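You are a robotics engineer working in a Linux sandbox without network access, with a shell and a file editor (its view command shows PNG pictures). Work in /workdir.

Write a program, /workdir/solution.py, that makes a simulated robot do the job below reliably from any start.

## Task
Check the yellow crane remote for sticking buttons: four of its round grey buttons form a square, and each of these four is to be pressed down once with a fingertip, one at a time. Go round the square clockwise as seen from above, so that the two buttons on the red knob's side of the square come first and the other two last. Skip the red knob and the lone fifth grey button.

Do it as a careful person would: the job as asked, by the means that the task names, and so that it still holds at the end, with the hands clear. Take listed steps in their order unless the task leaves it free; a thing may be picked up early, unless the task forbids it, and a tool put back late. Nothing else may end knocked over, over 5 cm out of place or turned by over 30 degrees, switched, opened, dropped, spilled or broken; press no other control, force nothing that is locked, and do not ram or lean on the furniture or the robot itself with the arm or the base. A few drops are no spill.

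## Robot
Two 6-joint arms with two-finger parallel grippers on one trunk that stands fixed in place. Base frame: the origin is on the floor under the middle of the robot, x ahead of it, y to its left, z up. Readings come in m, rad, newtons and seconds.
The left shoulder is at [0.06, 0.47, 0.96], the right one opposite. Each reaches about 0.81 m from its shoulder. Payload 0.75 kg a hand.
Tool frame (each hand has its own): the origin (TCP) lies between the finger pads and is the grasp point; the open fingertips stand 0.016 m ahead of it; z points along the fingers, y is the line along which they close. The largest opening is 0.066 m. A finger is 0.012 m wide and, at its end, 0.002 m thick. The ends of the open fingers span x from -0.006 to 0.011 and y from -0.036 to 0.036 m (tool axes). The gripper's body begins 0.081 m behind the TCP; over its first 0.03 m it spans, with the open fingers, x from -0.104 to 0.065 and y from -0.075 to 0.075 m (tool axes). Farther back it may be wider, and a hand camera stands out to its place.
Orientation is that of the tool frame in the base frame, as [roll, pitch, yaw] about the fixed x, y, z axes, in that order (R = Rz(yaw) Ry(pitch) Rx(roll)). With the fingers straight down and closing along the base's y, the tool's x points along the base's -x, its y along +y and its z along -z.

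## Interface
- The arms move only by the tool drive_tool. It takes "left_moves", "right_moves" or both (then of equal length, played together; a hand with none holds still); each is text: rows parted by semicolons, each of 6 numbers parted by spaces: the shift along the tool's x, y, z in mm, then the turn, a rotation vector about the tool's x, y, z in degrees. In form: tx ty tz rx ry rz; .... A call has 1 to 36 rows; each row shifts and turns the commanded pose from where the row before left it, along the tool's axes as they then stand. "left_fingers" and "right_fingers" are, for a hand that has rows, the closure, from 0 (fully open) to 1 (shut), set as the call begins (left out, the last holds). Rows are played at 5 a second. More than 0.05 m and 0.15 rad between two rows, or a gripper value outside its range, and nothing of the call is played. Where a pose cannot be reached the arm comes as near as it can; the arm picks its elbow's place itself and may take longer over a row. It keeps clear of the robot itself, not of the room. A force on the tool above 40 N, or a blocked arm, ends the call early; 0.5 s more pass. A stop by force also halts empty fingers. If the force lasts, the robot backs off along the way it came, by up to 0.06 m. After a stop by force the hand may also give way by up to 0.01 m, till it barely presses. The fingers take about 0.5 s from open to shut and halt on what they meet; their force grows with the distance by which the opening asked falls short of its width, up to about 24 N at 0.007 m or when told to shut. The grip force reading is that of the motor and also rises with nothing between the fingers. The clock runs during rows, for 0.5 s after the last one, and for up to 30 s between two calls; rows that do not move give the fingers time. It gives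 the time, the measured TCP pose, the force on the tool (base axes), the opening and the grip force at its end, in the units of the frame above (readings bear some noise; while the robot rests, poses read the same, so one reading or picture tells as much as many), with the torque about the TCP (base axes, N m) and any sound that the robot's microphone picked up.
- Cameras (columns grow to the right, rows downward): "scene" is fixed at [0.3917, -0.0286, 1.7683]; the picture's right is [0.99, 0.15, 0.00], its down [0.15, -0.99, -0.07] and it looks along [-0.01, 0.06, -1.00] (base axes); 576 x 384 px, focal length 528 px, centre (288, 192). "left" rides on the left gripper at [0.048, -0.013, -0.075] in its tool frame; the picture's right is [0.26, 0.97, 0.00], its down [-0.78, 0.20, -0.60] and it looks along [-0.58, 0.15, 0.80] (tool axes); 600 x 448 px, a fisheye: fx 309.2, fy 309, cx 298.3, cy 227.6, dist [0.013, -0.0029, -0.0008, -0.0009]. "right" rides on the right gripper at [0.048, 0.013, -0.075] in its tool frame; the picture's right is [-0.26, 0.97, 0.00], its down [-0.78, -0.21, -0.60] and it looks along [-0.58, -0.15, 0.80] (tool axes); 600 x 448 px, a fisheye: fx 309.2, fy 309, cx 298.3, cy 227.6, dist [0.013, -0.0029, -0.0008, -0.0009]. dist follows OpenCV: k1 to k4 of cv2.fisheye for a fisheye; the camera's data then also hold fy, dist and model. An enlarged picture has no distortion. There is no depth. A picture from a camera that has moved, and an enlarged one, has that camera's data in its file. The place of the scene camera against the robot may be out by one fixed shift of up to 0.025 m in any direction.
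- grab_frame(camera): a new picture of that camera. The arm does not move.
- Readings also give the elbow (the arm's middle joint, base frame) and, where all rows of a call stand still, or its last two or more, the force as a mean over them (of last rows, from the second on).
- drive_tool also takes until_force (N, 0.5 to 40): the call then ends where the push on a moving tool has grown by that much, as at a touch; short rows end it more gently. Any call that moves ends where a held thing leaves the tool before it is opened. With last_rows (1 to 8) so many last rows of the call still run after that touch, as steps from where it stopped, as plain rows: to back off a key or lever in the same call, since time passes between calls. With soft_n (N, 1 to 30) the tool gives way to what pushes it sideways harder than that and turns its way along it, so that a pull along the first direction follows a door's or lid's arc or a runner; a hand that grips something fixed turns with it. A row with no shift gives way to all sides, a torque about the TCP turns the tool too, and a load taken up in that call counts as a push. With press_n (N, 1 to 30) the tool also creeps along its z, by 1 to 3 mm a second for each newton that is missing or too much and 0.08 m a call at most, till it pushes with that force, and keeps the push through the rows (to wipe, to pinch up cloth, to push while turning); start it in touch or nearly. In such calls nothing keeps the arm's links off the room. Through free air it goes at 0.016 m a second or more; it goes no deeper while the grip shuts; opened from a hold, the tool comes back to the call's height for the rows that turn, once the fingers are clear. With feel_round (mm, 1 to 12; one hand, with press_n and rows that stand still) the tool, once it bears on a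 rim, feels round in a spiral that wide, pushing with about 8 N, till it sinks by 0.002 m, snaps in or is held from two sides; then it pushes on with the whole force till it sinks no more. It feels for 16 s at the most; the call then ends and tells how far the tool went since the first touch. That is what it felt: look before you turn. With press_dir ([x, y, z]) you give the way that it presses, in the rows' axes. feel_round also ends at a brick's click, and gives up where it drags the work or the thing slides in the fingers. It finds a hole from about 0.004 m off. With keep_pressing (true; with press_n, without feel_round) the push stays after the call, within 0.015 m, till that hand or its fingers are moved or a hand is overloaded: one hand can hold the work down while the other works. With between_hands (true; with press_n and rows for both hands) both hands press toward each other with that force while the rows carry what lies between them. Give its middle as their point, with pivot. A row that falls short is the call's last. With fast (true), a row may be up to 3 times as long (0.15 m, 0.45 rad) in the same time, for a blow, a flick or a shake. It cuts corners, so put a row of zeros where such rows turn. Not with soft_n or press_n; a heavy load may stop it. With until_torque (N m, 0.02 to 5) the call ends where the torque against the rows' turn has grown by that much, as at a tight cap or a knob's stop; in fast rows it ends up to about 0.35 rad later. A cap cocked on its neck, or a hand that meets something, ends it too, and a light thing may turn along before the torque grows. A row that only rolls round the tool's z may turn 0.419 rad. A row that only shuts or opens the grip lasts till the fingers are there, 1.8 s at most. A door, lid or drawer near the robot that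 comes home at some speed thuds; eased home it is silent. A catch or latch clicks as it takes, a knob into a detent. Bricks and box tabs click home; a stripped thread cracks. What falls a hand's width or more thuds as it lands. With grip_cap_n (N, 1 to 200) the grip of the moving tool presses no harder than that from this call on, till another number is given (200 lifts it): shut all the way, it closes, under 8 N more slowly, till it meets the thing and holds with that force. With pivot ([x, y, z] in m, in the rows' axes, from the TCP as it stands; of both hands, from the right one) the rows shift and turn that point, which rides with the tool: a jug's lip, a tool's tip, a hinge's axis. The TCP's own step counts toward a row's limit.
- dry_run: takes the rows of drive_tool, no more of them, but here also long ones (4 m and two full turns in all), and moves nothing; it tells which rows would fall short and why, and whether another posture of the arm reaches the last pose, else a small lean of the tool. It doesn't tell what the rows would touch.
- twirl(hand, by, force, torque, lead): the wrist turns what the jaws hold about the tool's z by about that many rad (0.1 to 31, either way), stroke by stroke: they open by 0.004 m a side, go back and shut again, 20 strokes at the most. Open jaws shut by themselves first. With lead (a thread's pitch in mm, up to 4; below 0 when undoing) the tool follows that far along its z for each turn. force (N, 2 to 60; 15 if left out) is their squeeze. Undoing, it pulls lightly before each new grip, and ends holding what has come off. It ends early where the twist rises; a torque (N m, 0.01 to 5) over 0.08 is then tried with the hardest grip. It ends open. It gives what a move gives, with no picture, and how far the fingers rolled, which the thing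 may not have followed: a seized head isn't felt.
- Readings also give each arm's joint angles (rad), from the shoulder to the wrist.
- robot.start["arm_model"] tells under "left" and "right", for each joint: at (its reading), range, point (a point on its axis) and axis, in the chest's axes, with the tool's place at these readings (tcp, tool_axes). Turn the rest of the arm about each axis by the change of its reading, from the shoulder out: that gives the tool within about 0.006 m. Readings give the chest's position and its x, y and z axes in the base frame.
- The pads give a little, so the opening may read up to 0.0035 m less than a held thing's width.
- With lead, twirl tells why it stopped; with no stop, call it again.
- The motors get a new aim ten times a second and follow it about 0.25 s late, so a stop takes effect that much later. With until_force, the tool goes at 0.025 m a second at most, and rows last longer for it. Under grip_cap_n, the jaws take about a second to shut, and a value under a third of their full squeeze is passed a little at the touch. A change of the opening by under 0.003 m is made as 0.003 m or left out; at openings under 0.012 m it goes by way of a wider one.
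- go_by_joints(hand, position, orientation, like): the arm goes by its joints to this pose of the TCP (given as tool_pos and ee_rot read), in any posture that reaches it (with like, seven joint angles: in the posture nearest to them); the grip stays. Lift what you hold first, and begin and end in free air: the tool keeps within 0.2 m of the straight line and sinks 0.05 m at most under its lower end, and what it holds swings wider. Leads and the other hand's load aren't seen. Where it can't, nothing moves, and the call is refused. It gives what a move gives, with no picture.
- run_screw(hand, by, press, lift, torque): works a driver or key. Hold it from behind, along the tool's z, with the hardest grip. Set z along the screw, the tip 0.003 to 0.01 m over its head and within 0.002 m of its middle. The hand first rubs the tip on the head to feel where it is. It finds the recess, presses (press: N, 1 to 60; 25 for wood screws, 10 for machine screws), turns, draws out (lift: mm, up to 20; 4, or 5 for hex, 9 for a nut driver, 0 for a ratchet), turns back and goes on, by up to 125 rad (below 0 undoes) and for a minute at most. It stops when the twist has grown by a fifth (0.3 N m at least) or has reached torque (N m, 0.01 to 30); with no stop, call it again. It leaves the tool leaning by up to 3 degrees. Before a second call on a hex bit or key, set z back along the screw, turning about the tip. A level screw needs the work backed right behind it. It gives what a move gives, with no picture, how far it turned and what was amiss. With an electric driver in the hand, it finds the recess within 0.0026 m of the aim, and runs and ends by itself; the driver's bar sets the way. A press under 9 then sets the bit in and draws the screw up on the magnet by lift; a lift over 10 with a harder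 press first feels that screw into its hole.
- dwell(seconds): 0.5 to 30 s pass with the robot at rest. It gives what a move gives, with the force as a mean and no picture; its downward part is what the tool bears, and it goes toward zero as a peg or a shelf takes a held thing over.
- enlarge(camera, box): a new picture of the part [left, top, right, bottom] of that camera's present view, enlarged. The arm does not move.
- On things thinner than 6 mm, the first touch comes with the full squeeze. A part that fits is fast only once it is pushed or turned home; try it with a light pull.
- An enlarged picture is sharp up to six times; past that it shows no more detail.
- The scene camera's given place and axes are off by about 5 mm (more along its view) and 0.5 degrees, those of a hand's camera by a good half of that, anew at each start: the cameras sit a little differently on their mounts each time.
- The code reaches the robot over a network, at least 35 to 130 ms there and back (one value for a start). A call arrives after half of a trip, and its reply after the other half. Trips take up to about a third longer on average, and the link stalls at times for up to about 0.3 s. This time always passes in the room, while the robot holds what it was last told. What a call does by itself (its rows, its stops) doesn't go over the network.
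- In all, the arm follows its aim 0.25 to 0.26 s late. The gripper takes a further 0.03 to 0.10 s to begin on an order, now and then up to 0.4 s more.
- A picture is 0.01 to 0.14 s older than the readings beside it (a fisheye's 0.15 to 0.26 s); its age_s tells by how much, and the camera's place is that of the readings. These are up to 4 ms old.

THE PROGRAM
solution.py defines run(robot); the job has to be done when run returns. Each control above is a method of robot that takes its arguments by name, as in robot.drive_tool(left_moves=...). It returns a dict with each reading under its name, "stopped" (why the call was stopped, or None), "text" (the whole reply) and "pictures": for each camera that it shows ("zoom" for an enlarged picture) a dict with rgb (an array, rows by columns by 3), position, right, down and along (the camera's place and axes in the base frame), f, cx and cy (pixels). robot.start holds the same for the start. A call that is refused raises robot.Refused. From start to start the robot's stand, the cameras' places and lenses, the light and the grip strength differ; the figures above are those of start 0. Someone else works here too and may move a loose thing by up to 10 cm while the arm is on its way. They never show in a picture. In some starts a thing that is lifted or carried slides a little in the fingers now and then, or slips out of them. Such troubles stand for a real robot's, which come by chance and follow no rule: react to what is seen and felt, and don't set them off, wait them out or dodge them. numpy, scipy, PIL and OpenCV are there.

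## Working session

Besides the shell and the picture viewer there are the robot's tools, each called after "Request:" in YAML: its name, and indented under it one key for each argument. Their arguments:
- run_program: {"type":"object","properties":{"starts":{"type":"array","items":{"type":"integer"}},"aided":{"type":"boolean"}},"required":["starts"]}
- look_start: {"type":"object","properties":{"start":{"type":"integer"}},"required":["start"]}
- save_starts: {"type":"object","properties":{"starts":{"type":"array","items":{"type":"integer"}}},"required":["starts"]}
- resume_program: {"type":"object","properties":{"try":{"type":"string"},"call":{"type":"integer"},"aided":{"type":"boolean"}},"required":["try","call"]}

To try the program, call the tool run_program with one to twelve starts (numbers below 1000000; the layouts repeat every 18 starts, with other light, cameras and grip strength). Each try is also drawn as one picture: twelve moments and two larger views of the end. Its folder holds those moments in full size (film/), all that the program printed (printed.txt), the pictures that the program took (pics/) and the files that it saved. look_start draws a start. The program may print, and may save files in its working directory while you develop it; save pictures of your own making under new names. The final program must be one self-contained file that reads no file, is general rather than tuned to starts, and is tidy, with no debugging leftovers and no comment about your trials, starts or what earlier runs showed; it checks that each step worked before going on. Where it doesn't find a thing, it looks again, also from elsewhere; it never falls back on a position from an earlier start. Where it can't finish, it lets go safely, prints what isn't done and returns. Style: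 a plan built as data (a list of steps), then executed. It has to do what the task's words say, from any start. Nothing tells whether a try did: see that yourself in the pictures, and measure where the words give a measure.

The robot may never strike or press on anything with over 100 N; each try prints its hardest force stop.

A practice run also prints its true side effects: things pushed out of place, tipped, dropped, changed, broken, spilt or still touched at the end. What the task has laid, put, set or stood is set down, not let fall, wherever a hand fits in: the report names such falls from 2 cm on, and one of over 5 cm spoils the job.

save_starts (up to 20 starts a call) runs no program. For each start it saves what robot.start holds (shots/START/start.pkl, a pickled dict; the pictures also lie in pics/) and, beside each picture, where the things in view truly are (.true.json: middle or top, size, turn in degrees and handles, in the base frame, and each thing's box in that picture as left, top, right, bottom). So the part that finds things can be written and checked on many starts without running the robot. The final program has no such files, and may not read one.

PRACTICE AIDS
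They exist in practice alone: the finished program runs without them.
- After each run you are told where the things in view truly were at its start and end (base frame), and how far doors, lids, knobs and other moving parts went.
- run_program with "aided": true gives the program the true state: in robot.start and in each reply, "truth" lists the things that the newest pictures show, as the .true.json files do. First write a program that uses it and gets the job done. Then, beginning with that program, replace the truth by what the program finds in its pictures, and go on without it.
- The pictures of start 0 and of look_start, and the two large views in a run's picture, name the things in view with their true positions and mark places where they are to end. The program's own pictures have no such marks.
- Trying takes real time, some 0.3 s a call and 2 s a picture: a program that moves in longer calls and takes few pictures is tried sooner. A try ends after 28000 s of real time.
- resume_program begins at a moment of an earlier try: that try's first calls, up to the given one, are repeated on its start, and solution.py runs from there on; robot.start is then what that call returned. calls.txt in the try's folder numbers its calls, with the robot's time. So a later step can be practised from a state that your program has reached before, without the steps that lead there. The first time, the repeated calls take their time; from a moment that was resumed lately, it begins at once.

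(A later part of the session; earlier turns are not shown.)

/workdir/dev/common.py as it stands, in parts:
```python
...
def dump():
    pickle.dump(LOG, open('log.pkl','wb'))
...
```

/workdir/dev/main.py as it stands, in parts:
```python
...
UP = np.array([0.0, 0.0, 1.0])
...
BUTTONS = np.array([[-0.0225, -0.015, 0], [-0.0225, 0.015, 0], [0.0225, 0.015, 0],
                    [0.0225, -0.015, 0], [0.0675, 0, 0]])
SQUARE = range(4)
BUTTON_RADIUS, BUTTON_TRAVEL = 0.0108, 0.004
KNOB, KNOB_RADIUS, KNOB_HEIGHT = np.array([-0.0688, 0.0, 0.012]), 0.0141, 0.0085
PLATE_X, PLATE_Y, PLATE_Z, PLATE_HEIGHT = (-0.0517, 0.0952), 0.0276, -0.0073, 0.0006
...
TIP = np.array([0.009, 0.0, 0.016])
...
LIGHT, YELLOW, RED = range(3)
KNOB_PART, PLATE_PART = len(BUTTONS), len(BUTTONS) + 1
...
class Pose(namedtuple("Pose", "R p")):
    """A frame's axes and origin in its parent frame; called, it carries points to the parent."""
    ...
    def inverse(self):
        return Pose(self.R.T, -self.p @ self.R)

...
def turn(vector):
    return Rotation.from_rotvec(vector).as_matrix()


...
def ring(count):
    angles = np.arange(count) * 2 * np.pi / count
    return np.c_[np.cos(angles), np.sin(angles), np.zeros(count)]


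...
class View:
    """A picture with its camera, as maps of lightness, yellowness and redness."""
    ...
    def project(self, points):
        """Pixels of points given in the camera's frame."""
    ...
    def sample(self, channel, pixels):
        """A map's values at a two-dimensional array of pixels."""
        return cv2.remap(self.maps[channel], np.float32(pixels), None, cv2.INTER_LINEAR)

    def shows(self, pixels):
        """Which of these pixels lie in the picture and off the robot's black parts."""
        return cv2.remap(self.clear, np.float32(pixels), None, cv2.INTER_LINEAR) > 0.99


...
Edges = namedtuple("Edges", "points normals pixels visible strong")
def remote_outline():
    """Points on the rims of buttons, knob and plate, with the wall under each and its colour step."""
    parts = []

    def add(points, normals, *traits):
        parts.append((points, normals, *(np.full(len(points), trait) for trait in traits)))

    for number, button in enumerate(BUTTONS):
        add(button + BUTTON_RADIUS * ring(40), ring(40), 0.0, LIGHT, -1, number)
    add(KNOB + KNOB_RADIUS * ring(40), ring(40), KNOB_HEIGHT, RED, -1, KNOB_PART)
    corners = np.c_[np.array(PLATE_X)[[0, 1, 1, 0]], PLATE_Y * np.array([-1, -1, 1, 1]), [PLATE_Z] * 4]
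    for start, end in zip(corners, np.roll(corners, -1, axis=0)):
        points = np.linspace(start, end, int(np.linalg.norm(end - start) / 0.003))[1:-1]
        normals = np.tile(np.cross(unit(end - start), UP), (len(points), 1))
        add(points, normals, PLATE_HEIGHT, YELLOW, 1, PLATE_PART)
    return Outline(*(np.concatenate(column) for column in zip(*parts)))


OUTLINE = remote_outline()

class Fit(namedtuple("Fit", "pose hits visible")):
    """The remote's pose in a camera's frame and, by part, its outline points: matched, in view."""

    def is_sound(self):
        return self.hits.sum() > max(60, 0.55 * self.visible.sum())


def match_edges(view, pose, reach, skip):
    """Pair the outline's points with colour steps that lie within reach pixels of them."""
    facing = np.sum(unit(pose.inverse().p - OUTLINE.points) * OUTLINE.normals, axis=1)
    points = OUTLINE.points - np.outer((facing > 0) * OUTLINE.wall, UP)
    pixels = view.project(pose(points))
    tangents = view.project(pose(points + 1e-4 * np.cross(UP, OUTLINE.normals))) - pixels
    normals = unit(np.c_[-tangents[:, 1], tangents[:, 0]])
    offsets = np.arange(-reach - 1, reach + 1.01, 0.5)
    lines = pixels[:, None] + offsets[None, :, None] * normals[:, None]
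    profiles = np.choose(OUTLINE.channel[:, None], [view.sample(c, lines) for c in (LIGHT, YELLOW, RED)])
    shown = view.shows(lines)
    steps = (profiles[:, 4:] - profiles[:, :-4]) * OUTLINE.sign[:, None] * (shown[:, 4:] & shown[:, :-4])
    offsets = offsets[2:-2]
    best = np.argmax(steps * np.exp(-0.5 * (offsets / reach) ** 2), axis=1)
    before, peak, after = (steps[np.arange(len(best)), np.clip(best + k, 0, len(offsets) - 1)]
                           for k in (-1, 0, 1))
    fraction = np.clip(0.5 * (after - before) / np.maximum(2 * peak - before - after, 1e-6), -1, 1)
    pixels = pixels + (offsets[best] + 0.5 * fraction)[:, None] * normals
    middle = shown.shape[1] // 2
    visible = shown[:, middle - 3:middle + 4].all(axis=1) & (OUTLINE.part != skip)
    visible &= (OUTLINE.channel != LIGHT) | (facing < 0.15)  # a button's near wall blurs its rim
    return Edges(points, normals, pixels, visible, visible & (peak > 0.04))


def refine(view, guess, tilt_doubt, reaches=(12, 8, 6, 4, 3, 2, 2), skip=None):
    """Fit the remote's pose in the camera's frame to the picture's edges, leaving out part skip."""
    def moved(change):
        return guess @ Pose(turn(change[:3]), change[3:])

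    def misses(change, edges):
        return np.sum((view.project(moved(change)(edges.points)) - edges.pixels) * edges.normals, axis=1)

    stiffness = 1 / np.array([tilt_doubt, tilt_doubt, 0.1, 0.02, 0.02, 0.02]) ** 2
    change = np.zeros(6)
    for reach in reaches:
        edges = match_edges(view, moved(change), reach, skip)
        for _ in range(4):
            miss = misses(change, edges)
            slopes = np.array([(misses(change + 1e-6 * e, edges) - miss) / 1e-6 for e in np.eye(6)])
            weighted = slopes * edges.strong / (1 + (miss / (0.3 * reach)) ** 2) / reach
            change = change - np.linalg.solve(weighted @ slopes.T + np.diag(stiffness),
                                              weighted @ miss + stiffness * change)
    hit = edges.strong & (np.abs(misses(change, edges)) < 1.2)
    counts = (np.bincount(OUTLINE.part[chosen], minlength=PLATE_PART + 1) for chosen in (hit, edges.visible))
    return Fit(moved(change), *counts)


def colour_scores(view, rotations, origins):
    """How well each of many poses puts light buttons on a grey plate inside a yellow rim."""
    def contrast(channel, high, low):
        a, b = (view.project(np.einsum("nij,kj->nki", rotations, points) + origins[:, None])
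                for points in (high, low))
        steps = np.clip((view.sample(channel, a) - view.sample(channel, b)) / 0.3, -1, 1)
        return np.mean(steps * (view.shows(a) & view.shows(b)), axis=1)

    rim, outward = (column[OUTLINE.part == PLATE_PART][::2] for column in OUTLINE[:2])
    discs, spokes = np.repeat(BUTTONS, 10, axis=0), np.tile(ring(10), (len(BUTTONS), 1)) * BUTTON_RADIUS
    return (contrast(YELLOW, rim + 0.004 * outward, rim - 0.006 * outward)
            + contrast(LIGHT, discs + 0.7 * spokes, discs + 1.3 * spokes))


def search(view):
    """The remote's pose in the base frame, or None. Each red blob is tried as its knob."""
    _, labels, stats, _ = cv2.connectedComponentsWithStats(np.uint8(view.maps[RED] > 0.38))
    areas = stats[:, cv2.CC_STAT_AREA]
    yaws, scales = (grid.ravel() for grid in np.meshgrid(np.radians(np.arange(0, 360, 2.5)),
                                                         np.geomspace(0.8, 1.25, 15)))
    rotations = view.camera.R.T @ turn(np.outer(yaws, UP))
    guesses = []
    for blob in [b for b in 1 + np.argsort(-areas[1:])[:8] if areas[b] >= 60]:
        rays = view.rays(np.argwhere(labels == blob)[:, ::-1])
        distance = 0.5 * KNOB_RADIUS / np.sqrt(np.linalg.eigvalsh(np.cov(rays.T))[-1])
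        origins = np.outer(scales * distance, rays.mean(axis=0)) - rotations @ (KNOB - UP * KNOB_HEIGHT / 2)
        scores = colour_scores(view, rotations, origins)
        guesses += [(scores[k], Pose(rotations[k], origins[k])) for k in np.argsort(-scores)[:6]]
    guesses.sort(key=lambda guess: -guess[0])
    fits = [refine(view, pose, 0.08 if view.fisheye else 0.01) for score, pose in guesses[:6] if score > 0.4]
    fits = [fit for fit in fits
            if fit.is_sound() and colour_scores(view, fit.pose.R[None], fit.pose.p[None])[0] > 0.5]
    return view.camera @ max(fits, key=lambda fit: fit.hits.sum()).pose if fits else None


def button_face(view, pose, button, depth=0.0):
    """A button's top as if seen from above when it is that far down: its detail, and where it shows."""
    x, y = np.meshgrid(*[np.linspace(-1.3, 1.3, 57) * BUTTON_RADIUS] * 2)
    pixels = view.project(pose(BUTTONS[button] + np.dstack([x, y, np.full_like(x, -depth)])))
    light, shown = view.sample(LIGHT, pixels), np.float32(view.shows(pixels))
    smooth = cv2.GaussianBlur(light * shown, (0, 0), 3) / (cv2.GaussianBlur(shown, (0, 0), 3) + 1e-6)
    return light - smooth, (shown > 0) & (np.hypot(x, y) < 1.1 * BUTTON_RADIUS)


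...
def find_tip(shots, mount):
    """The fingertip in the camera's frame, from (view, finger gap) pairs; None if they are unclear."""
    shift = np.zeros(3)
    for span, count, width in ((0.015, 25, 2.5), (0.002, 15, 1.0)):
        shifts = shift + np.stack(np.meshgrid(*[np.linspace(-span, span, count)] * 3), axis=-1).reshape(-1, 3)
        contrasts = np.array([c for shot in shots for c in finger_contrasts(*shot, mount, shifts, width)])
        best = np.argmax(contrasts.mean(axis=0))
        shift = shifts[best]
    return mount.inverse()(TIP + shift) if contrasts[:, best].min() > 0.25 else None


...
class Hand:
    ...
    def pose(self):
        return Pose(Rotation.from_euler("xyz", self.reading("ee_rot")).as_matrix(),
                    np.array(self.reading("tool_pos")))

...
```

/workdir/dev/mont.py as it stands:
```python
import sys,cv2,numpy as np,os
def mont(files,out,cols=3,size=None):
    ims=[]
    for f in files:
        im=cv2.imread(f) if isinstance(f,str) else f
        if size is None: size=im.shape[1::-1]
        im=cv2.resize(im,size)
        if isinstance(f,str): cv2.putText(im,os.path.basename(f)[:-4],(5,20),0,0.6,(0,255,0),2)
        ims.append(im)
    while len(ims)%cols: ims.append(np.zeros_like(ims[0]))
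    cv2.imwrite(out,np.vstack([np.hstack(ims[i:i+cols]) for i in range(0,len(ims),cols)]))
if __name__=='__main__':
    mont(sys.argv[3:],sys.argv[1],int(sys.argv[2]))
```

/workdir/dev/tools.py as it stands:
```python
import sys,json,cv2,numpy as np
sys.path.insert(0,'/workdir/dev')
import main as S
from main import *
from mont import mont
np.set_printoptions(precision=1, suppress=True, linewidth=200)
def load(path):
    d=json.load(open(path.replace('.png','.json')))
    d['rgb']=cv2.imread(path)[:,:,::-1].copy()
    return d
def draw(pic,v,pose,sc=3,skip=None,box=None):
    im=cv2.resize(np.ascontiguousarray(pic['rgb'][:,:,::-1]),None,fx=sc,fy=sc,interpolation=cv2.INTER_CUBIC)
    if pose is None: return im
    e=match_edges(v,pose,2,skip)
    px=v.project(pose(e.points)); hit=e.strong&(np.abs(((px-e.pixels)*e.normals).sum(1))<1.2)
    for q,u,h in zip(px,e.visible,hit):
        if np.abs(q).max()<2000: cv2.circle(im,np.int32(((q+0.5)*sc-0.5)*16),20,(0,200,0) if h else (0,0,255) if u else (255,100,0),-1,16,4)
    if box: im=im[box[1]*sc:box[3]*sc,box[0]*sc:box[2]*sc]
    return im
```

View /workdir/dev/a.png

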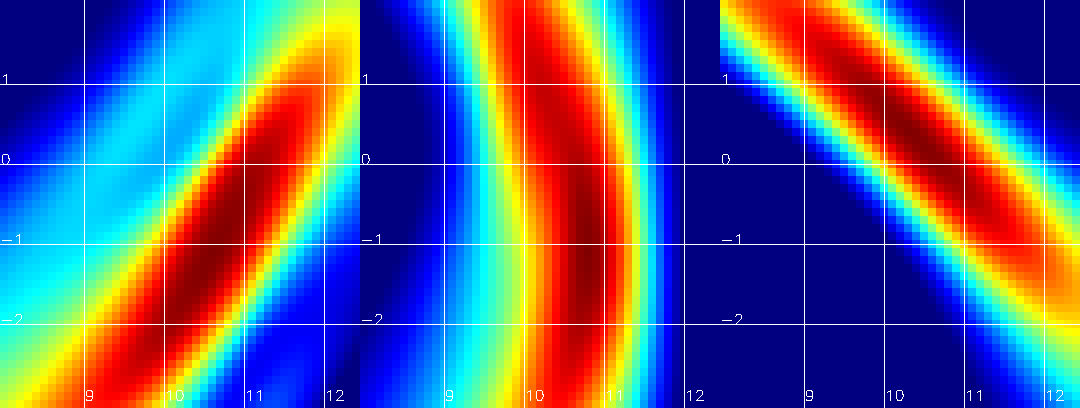

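```bash
cd /workdir && cp dev/main.py dev/solution_v2.py && python3 - <<'EOF'
s=open('dev/main.py').read()
def rep(a,b):
    global s
    assert s.count(a)==1,(a,s.count(a))
    s=s.replace(a,b)
def between(a,b,new):
    global s
    i=s.index(a); j=s.index(b,i)
    s=s[:i]+new+s[j:]
rep('BUTTON_RADIUS, BUTTON_TRAVEL = 0.0108, 0.004','BUTTON_RADIUS, BUTTON_BEVEL, BUTTON_TRAVEL = 0.0108, 0.0006, 0.004')
rep("ring(40), 0.0, LIGHT, -1, number)","ring(40), BUTTON_BEVEL, LIGHT, -1, number)")
between('def match_edges','    pixels = view.project(pose(points))','''def in_sight(points, eye):
    """Which points of the remote no button or knob hides from an eye at this place."""
    posts = np.vstack([BUTTONS, KNOB]) - points[:, None]
    radii = np.array([BUTTON_RADIUS] * len(BUTTONS) + [KNOB_RADIUS])
    slants = ((eye - points)[:, :2] / (eye - points)[:, 2:])[:, None]
    rises = np.sum(posts[..., :2] * slants, axis=2) / (np.sum(slants ** 2, axis=2) + 1e-9)
    gaps = np.linalg.norm(posts[..., :2] - np.clip(rises, 0, posts[..., 2])[..., None] * slants, axis=2)
    return np.all((gaps > 0.99 * radii) | (posts[..., 2] <= 0), axis=1)


def match_edges(view, pose, reach, skip):
    """Pair the outline's points with colour steps that lie within reach pixels of them."""
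    eye = pose.inverse().p
    facing = np.sum((eye - OUTLINE.points) * OUTLINE.normals, axis=1) > 0
    points = OUTLINE.points - np.outer(facing * OUTLINE.wall, UP)
''')
between('    visible = shown[:, middle - 3','    return Edges(','''    visible = shown[:, middle - 3:middle + 4].all(axis=1) & (OUTLINE.part != skip) & in_sight(points, eye)
''')
between('def colour_scores','def button_face','''def colour_scores(view, rotations, origins):
    """How well each of many poses puts a red knob, light buttons and a yellow rim on the picture."""
    def contrast(channel, high, low):
        a, b = (view.project(np.einsum("nij,kj->nki", rotations, points) + origins[:, None])
                for points in (high, low))
        steps = np.clip((view.sample(channel, a) - view.sample(channel, b)) / 0.3, -1, 1)
        return np.mean(steps * (view.shows(a) & view.shows(b)), axis=1)

    rim, outward = (column[OUTLINE.part == PLATE_PART][::3] for column in OUTLINE[:2])
    discs, spokes = np.repeat(BUTTONS, 10, axis=0), np.tile(ring(10), (len(BUTTONS), 1)) * BUTTON_RADIUS
    return (contrast(YELLOW, rim + 0.004 * outward, rim - 0.006 * outward)
            + contrast(LIGHT, discs + 0.7 * spokes, discs + 1.3 * spokes)
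            + 0.5 * contrast(RED, KNOB + 0.7 * KNOB_RADIUS * ring(10), spokes[:10] + PLATE_Z * UP))


def grid(*axes):
    return np.stack(np.meshgrid(*axes), axis=-1).reshape(-1, len(axes))


def poses_by_knob(view):
    """For each red blob: the level poses, in the camera's frame, that would make it the knob."""
    _, labels, stats, _ = cv2.connectedComponentsWithStats(np.uint8(view.maps[RED] > 0.38))
    areas = stats[:, cv2.CC_STAT_AREA]
    yaws, scales = grid(np.radians(np.arange(0, 360, 2.5)), np.geomspace(0.8, 1.25, 15)).T
    rotations = view.camera.R.T @ turn(np.outer(yaws, UP))
    for blob in [b for b in 1 + np.argsort(-areas[1:])[:8] if areas[b] >= 60]:
        rays = view.rays(np.argwhere(labels == blob)[:, ::-1])
        distance = 0.5 * KNOB_RADIUS / np.sqrt(np.linalg.eigvalsh(np.cov(rays.T))[-1])
        yield rotations, np.outer(scales * distance, rays.mean(axis=0)) - rotations @ (KNOB - UP * KNOB_HEIGHT / 2)


def poses_around(pose):
    """Poses that lie within a few centimetres and degrees of this one."""
    level = np.linspace(-0.04, 0.04, 21)
    shifts = grid(level, level, np.linspace(-0.03, 0.03, 7)) @ pose.R.T
    for yaw in np.radians([-4, 0, 4]):
        yield np.tile(pose.R @ turn(yaw * UP), (len(shifts), 1, 1)), pose.p + shifts


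def search(view, expected=None):
    """The remote's pose in the camera's frame, or None. It is sought all over the picture."""
    families = [*poses_by_knob(view), *(poses_around(expected) if expected is not None else ())]
    guesses = []
    for rotations, origins in families:
        scores = colour_scores(view, rotations, origins)
        guesses += [(scores[k], Pose(rotations[k], origins[k])) for k in np.argsort(-scores)[:3]]
    guesses.sort(key=lambda guess: -guess[0])
    fits = [refine(view, pose, 0.08 if view.fisheye else 0.01) for _, pose in guesses[:8]]
    fits = [fit for fit in fits if fit.is_sound()]
    return max(fits, key=lambda fit: fit.hits).pose if fits else None


''')
between('class Fit(','def in_sight','''class Fit(namedtuple("Fit", "pose hits visible colour")):
    """The remote's pose in a camera's frame, with the evidence: outline points and colours."""

    def is_sound(self):
        return self.hits > max(60, 0.55 * self.visible)


''')
between('    counts = (np.bincount','def colour_scores','''    pose = moved(change)
    return Fit(pose, hit.sum(), edges.visible.sum(), colour_scores(view, pose.R[None], pose.p[None])[0])


''')
rep('''        shifts = shift + np.stack(np.meshgrid(*[np.linspace(-span, span, count)] * 3), axis=-1).reshape(-1, 3)
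''','''        shifts = shift + grid(*[np.linspace(-span, span, count)] * 3)
''')
rep('''    return mount.inverse()(TIP + shift) if contrasts[:, best].min() > 0.25 else None''',
'''    edges = np.sort(contrasts[:, best])
    return mount.inverse()(TIP + shift) if edges[1] > 0.25 and edges.mean() > 0.6 else None''')
open('dev/main.py','w').write(s)
EOF
cat > dev/mkset.py <<'EOF'
# chain through each run's hand pictures and record (path, pose) for offline tests
from tools import *
import glob,pickle,os,re,time
from multiprocessing import Pool
def one(run_):
    W=None; out=[]; log=[]
    for f in sorted(glob.glob(run_+'/pics/*.png')):
        b=os.path.basename(f)
        if b.startswith('000'): continue
        p=load(f); v=View(p)
        P=search(v,None if W is None or 'scene' in b else v.camera.inverse()@W)
        if P is None: log.append(f'skip {f}'); continue
        fit=refine(v,P,0.02,(2,))
        W=v.camera@P; out.append((f,tuple(P),tuple(fit[1:])))
    return out,log
if __name__=='__main__':
    R=Pool(4).map(one,sys.argv[2:]); out=[x for r in R for x in r[0]]
    print('\n'.join(l for r in R for l in r[1]))
    pickle.dump(out,open(sys.argv[1],'wb')); print(len(out))
EOF
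nproc; time OMP_NUM_THREADS=1 python3 dev/mkset.py dev/set2.pkl runs/006_start0 runs/008_start1 runs/009_start{2,3,4,5,6,7,8,9} runs/011_start*
```

```text
2
skip runs/011_start11/pics/020_right.png
skip runs/011_start11/pics/060_right.png
skip runs/011_start6/pics/029_scene.png
skip runs/011_start6/pics/039_scene.png
skip runs/011_start6/pics/049_scene.png
skip runs/011_start6/pics/060_right.png
skip runs/011_start6/pics/061_scene.png
skip runs/011_start6/pics/072_right.png
303
real	1m32.442s
user	2m50.951s
sys	0m2.871s
```

```bash
cd /workdir && cat > dev/neg.py <<'EOF'
from tools import *
import pickle
from multiprocessing import Pool
def one(a):
    i,(f,P,st)=a; P=Pose(*P); v=View(load(f)); rng=np.random.default_rng(i); out=[]
    for k in range(8):
        r=rng.uniform(0.004,0.03) if k<5 else rng.uniform(0.03,0.1); a=rng.uniform(0,6.28)
        sh=np.array([r*np.cos(a),r*np.sin(a),0]); yaw=rng.normal()*0.08
        if k==7: sh=np.array([0.045*rng.choice([-1,1]),0,0]); yaw=0
        if k==4: sh[:2]*=0.3; sh[2]=rng.uniform(-0.02,0.02); yaw=0
        fit=refine(v,P@Pose(turn(yaw*UP),sh),0.02)
        err=np.linalg.norm(fit.pose(BUTTONS[:4])-P(BUTTONS[:4]),axis=1).max()
        out.append((i,k,err,*fit[1:],np.linalg.norm(sh)))
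    return out
if __name__=='__main__':
    D=pickle.load(open(sys.argv[1],'rb'))
    R=np.array([x for r in Pool(2).map(one,list(enumerate(D))) for x in r]); np.save('dev/neg.npy',R)
EOF
time OMP_NUM_THREADS=1 python3 dev/neg.py dev/set2.pkl
cat > dev/neg2.py <<'EOF'
from tools import *
import pickle
np.set_printoptions(precision=2)
D=pickle.load(open(sys.argv[1],'rb')); R=np.load('dev/neg.npy')
st=np.array([d[2] for d in D]); sh=st[:,0]/st[:,1]
for side in ('scene','left','right'):
    m=np.array([side in d[0] for d in D]); print(side,m.sum(),'share pct',np.percentile(sh[m],[0,2,10,50]),'hits',np.percentile(st[m,0],[0,2,10,50]),'colour',np.percentile(st[m,2],[0,2,10,50]))
for i in np.argsort(sh)[:10]: print(D[i][0],st[i],'%.2f'%sh[i])
s=R[:,3]/np.maximum(R[:,4],1)
for lo,hi in ((0.002,0.004),(0.004,0.008),(0.008,1)):
    m=(R[:,2]>lo)&(R[:,2]<=hi)&(R[:,3]>50); print('wrong',lo,hi,m.sum(),'share pct',np.percentile(s[m],[50,90,99,100]),'colour',np.percentile(R[m,5],[50,90,99,100]))
m=(R[:,2]>0.004)&(R[:,3]>50)
for j in np.argsort(-s*m)[:14]: print(D[int(R[j,0])][0],int(R[j,1]),'err %.1f'%(R[j,2]*1000),R[j,3:6],'%.2f'%s[j],'true %.2f'%sh[int(R[j,0])])
for lo,hi in ((0,0.006),(0.006,0.01),(0.01,0.015),(0.015,0.03)):
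    m=(R[:,6]>lo)&(R[:,6]<hi); print('capture',lo,hi,(R[m,2]<0.002).mean())
EOF
python3 dev/neg2.py dev/set2.pkl
```

```text
scene 34 share pct [0.91 0.91 0.93 0.97] hits [331.   332.32 336.3  348.5 ] colour [2.07 2.08 2.11 2.18]
left 186 share pct [0.6  0.63 0.74 0.91] hits [102.  119.7 158.5 247. ] colour [0.56 0.73 1.05 1.52]
right 83 share pct [0.55 0.57 0.62 0.75] hits [ 74.    87.92  97.2  234.  ] colour [-0.31 -0.25  0.81  1.42]
runs/011_start11/pics/048_right.png [ 91.   165.    -0.24] 0.55
runs/011_start14/pics/012_right.png [127.   224.     1.24] 0.57
runs/011_start14/pics/018_right.png [125.   217.     1.22] 0.58
runs/011_start11/pics/053_right.png [140.   241.    -0.14] 0.58
runs/011_start14/pics/030_right.png [130.   219.     1.23] 0.59
runs/009_start9/pics/055_left.png [148.   246.     0.63] 0.60
runs/009_start3/pics/043_left.png [154.   255.     0.71] 0.60
runs/011_start11/pics/055_right.png [110. 182.   1.] 0.60
runs/009_start3/pics/015_left.png [163.   269.     1.02] 0.61
runs/011_start14/pics/036_right.png [136.   223.     1.21] 0.61
wrong 0.002 0.004 44 share pct [0.98 0.99 0.99 0.99] colour [2.11 2.14 2.19 2.19]
wrong 0.004 0.008 25 share pct [0.35 0.6  0.89 0.99] colour [0.96 1.39 1.96 2.1 ]
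wrong 0.008 1 999 share pct [0.29 0.45 0.67 0.85] colour [0.48 0.78 1.01 1.43]
runs/009_start6/pics/001_scene.png 4 err 4.4 [351.  356.    2.1] 0.99 true 0.98
runs/011_start6/pics/048_right.png 0 err 26.1 [131.   155.    -0.15] 0.85 true 0.82
runs/011_start11/pics/062_right.png 7 err 44.9 [72.   90.   -0.15] 0.80 true 0.80
runs/011_start11/pics/062_right.png 2 err 13.4 [63.   80.   -0.08] 0.79 true 0.80
runs/011_start11/pics/062_right.png 5 err 43.6 [125.   163.    -0.47] 0.77 true 0.80
runs/011_start6/pics/048_right.png 7 err 42.0 [106.   141.     0.04] 0.75 true 0.82
runs/011_start11/pics/058_right.png 7 err 58.0 [179.   240.     0.14] 0.75 true 0.72
runs/011_start11/pics/051_right.png 0 err 29.2 [116.   159.    -0.11] 0.73 true 0.83
runs/011_start11/pics/051_right.png 7 err 38.0 [108.   152.    -0.02] 0.71 true 0.83
runs/011_start6/pics/048_right.png 1 err 10.3 [112.   158.    -0.15] 0.71 true 0.82
runs/011_start11/pics/058_right.png 0 err 19.8 [169.   241.     0.13] 0.70 true 0.72
runs/011_start11/pics/048_right.png 4 err 37.3 [ 90.   134.     0.04] 0.67 true 0.55
runs/011_start11/pics/051_right.png 2 err 22.7 [116.   177.     0.22] 0.66 true 0.83
runs/011_start6/pics/048_right.png 6 err 91.1 [ 74.   119.     0.09] 0.62 true 0.82
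capture 0 0.006 0.9375
capture 0.006 0.01 0.7790262172284644
capture 0.01 0.015 0.33554817275747506
capture 0.015 0.03 0.0722291407222914
real	0m26.612s
user	0m51.761s
sys	0m0.521s
```

```bash
cd /workdir && sed -i 's/return self.hits > max(60, 0.55 \* self.visible)/return self.hits > max(60, 0.5 * self.visible) and self.colour > 0.45/' dev/main.py && OMP_NUM_THREADS=1 python3 dev/mkset.py dev/set2.pkl runs/006_start0 runs/008_start1 runs/009_start{2,3,4,5,6,7,8,9} runs/011_start* && OMP_NUM_THREADS=1 python3 dev/neg.py dev/set2.pkl && python3 dev/neg2.py dev/set2.pkl && cat > dev/t10.py <<'EOF'
from tools import *
import pickle
D=pickle.load(open(sys.argv[1],'rb')); R=np.load('dev/neg.npy')
im=np.full((700,700,3),255,np.uint8)
P=lambda s,c:(int(s*690),int(690-(c+0.5)*230))
for s in np.arange(0,1,0.1): cv2.line(im,P(s,-0.5),P(s,2.5),(220,220,220)); cv2.putText(im,'%.1f'%s,P(s,-0.5),0,0.4,(0,0,0))
for c in np.arange(0,2.5,0.5): cv2.line(im,P(0,c),P(1,c),(220,220,220)); cv2.putText(im,'%.1f'%c,P(0,c),0,0.4,(0,0,0))
for r in R[(R[:,2]>0.004)&(R[:,3]>50)]: cv2.circle(im,P(r[3]/r[4],r[5]),2,(0,0,255) if r[2]>0.008 else (0,160,255),-1)
for f,_,st in D: cv2.circle(im,P(st[0]/st[1],st[2]),3,(0,160,0) if 'right' not in f else (255,0,0),1)
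cv2.imwrite('dev/a.png',im)
EOF
python3 dev/t10.py dev/set2.pkl
```

```text
skip runs/011_start11/pics/020_right.png
skip runs/011_start11/pics/051_right.png
skip runs/011_start11/pics/060_right.png
skip runs/011_start6/pics/029_scene.png
skip runs/011_start6/pics/039_scene.png
skip runs/011_start6/pics/049_scene.png
skip runs/011_start6/pics/060_right.png
skip runs/011_start6/pics/061_scene.png
skip runs/011_start6/pics/072_right.png
302
scene 34 share pct [0.91 0.91 0.93 0.97] hits [331.   332.32 336.3  348.5 ] colour [2.07 2.08 2.11 2.18]
left 186 share pct [0.6  0.63 0.74 0.91] hits [102.  119.7 158.5 247. ] colour [0.56 0.73 1.05 1.52]
right 82 share pct [0.53 0.57 0.62 0.75] hits [ 86.    88.62 100.1  235.5 ] colour [0.55 0.61 0.85 1.42]
runs/011_start11/pics/018_right.png [ 96.   182.     0.59] 0.53
runs/011_start14/pics/012_right.png [127.   224.     1.24] 0.57
runs/011_start14/pics/018_right.png [125.   217.     1.22] 0.58
runs/011_start14/pics/030_right.png [130.   219.     1.23] 0.59
runs/009_start9/pics/055_left.png [148.   246.     0.63] 0.60
runs/009_start3/pics/043_left.png [154.   255.     0.71] 0.60
runs/009_start3/pics/015_left.png [163.   269.     1.02] 0.61
runs/011_start6/pics/048_right.png [ 88.   145.     0.74] 0.61
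runs/011_start14/pics/036_right.png [136.   223.     1.21] 0.61
runs/011_start14/pics/024_right.png [141.   229.     1.24] 0.62
wrong 0.002 0.004 41 share pct [0.98 0.99 0.99 0.99] colour [2.11 2.14 2.19 2.19]
wrong 0.004 0.008 20 share pct [0.34 0.57 0.91 0.99] colour [0.94 1.42 1.99 2.1 ]
wrong 0.008 1 984 share pct [0.29 0.44 0.54 0.63] colour [0.49 0.78 1.   1.51]
runs/009_start6/pics/001_scene.png 4 err 4.4 [351.  356.    2.1] 0.99 true 0.98
runs/011_start14/pics/009_right.png 1 err 11.8 [218.   344.     1.51] 0.63 true 0.76
runs/011_start11/pics/044_right.png 7 err 44.2 [ 83.   139.     0.37] 0.60 true 0.82
runs/011_start10/pics/008_right.png 1 err 4.3 [200.   337.     1.52] 0.59 true 0.79
runs/009_start6/pics/018_right.png 2 err 5.2 [184.  326.    1.4] 0.56 true 0.71
runs/011_start11/pics/028_right.png 7 err 45.0 [121.   218.     0.79] 0.56 true 0.78
runs/009_start6/pics/011_scene.png 7 err 43.0 [169. 306.   1.] 0.55 true 0.98
runs/009_start6/pics/005_right.png 7 err 45.1 [113.   205.     0.71] 0.55 true 0.78
runs/009_start6/pics/028_right.png 7 err 45.4 [131.   238.     0.71] 0.55 true 0.76
runs/011_start6/pics/001_scene.png 7 err 43.2 [166.   302.     0.99] 0.55 true 0.98
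runs/011_start11/pics/013_right.png 7 err 45.3 [ 92.   169.     0.47] 0.54 true 0.77
runs/009_start6/pics/021_scene.png 7 err 43.1 [166.   306.     1.01] 0.54 true 0.98
runs/011_start11/pics/018_right.png 6 err 16.6 [ 81.   151.     0.65] 0.54 true 0.53
runs/011_start11/pics/030_right.png 7 err 44.3 [53.   99.    0.33] 0.54 true 0.75
capture 0 0.006 0.9305555555555556
capture 0.006 0.01 0.7669172932330827
capture 0.01 0.015 0.3488372093023256
capture 0.015 0.03 0.08010012515644556
```

View /workdir/dev/a.png

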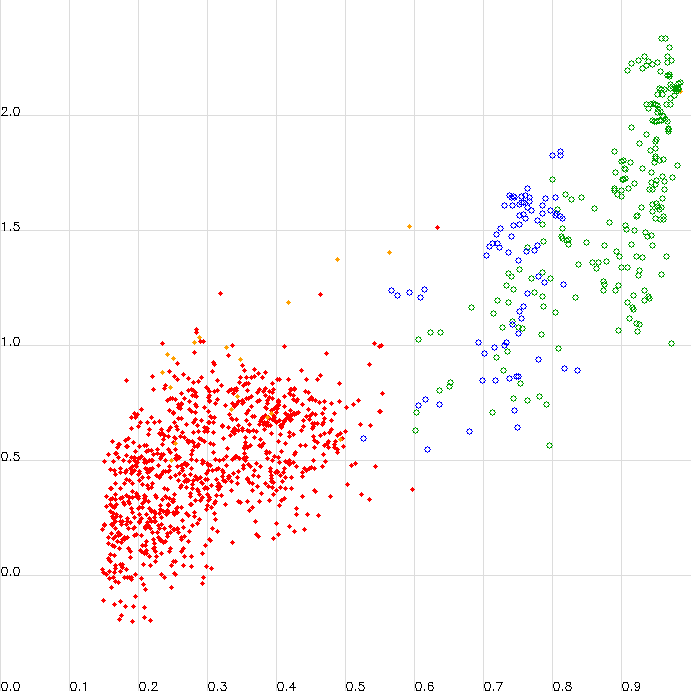

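```bash
cd /workdir && cat > dev/t11.py <<'EOF'
from tools import *
import pickle
D={f:Pose(*P) for f,P,_ in pickle.load(open('dev/set2.pkl','rb'))}
ims=[]
for f in sys.argv[1:]:
    f='runs/'+f+'.png'; p=load(f); v=View(p); ims.append(draw(p,v,D[f],2,box=(130,0,470,230)))
cv2.imwrite('dev/a.png',np.vstack([np.hstack(ims[i:i+2]) for i in range(0,len(ims),2)]))
EOF
python3 dev/t11.py 011_start11/pics/018_right 011_start14/pics/012_right 009_start9/pics/055_left 009_start3/pics/043_left 009_start3/pics/015_left 011_start6/pics/048_right
```

```text
(no output)
```

View /workdir/dev/a.png

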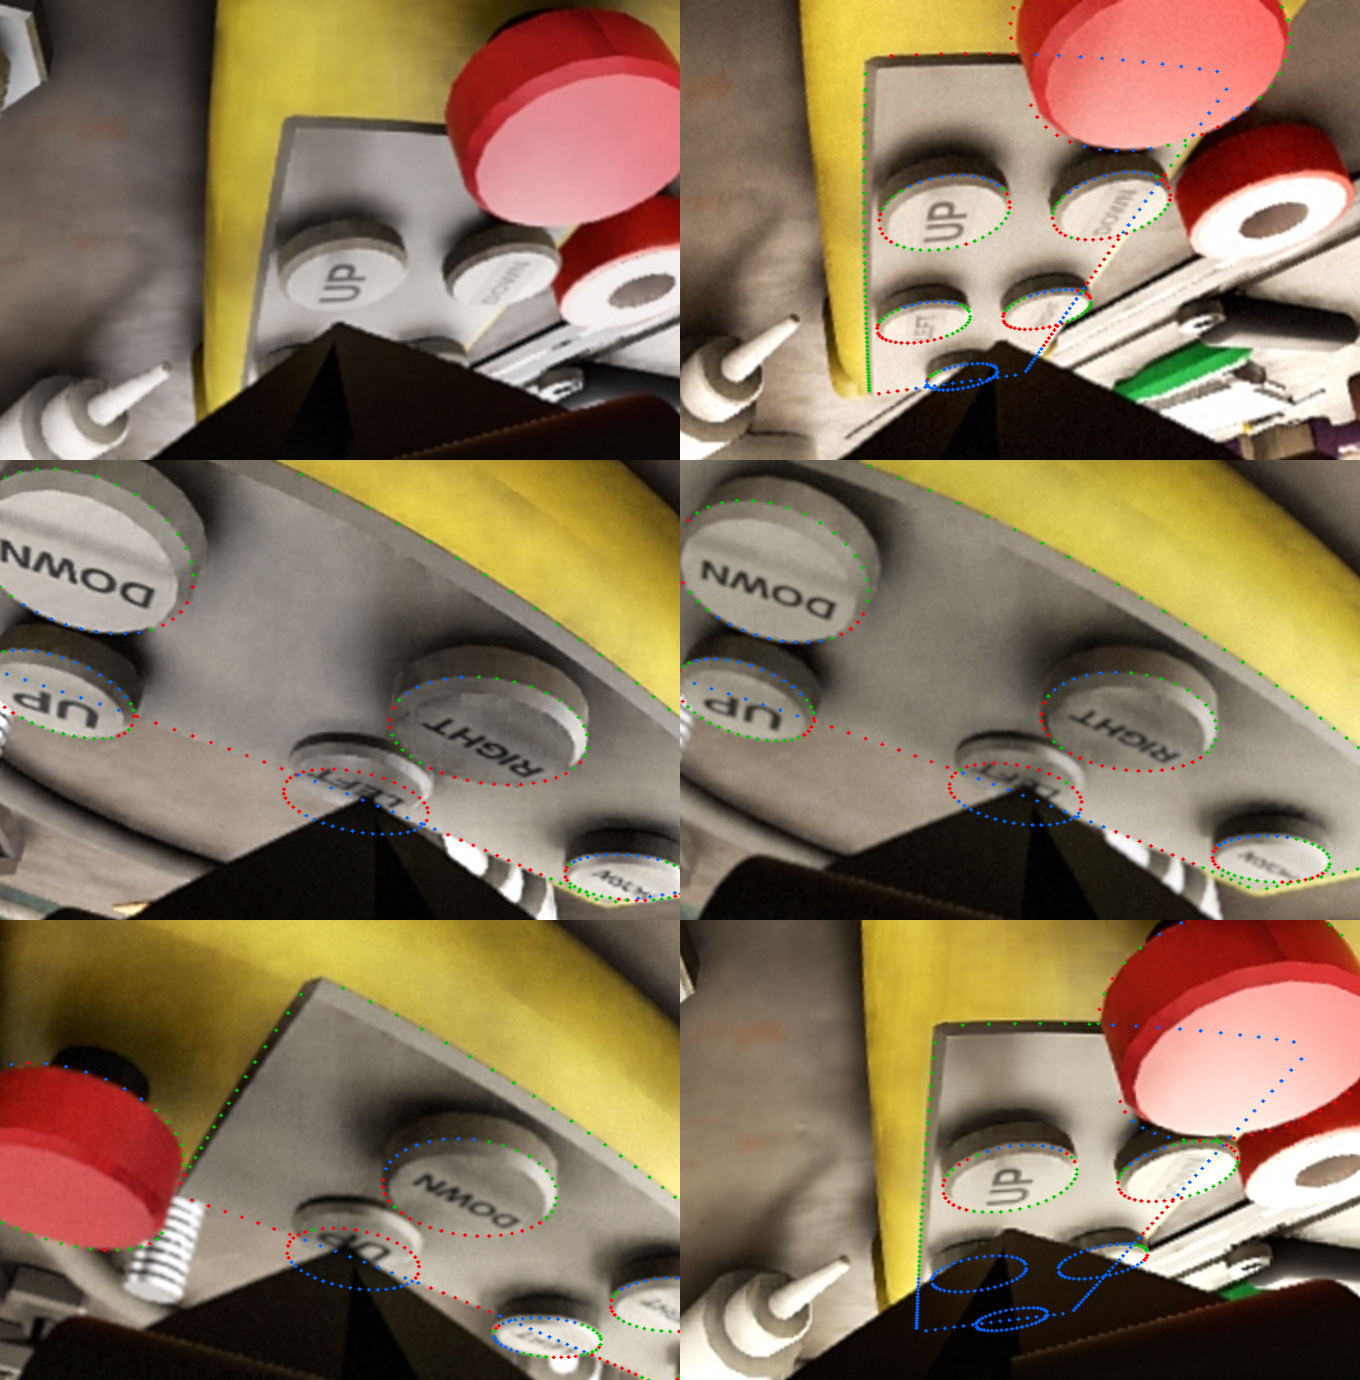

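```bash
cd /workdir && cat > dev/t12.py <<'EOF'
from tools import *
import pickle
rows=[]
for f,P,st in pickle.load(open('dev/set2.pkl','rb')):
    if 'scene' in f or 'start11/pics/018' in f: continue
    P=Pose(*P); v=View(load(f)); e=match_edges(v,P,2,None); eye=P.inverse().p
    px=v.project(P(e.points)); hit=e.strong&(np.abs(((px-e.pixels)*e.normals).sum(1))<1.2)
    d=eye-OUTLINE.points; out=np.sum(d*OUTLINE.normals,1)
    el=np.degrees(np.arctan2(d[:,2],-out))
    rows.append(np.c_[el,hit,OUTLINE.part,np.abs(OUTLINE.normals[:,0])][e.visible])
R=np.vstack(rows)
for name,m in (('plate long',(R[:,2]==6)&(R[:,3]<0.5)),('plate end',(R[:,2]==6)&(R[:,3]>0.5)),('buttons',R[:,2]<5),('knob',R[:,2]==5)):
    print(name,' '.join('%d:%.2f(%d)'%(a,R[m&(R[:,0]>=a)&(R[:,0]<b),1].mean(),(m&(R[:,0]>=a)&(R[:,0]<b)).sum()) for a,b in zip([15,20,25,30,35,40,50,70,90,110,130,150],[20,25,30,35,40,50,70,90,110,130,150,180]) if (m&(R[:,0]>=a)&(R[:,0]<b)).any()))
EOF
python3 dev/t12.py
```

```text
plate long 15:0.00(23) 20:0.16(108) 25:0.21(438) 30:0.59(774) 35:0.93(1288) 40:0.89(1914) 50:0.80(2128) 70:1.00(443) 90:1.00(3412) 110:1.00(4952) 130:1.00(2269)
plate end 15:0.10(113) 20:0.97(374) 25:1.00(1071) 30:1.00(868) 35:1.00(308) 40:1.00(646) 50:1.00(1058) 70:1.00(328) 90:0.98(1291) 110:0.15(75) 130:0.57(301)
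buttons 15:0.56(203) 20:0.56(769) 25:0.60(1646) 30:0.67(2385) 35:0.77(2842) 40:0.86(4903) 50:0.81(6442) 70:0.60(4286) 90:0.65(4438) 110:0.93(6848) 130:0.95(7119) 150:0.88(796)
knob 15:0.70(80) 20:0.67(172) 25:0.73(296) 30:0.81(496) 35:0.85(549) 40:0.89(1195) 50:0.91(1289) 70:0.86(812) 90:0.91(628) 110:0.92(962) 130:0.82(854) 150:0.95(55)
```

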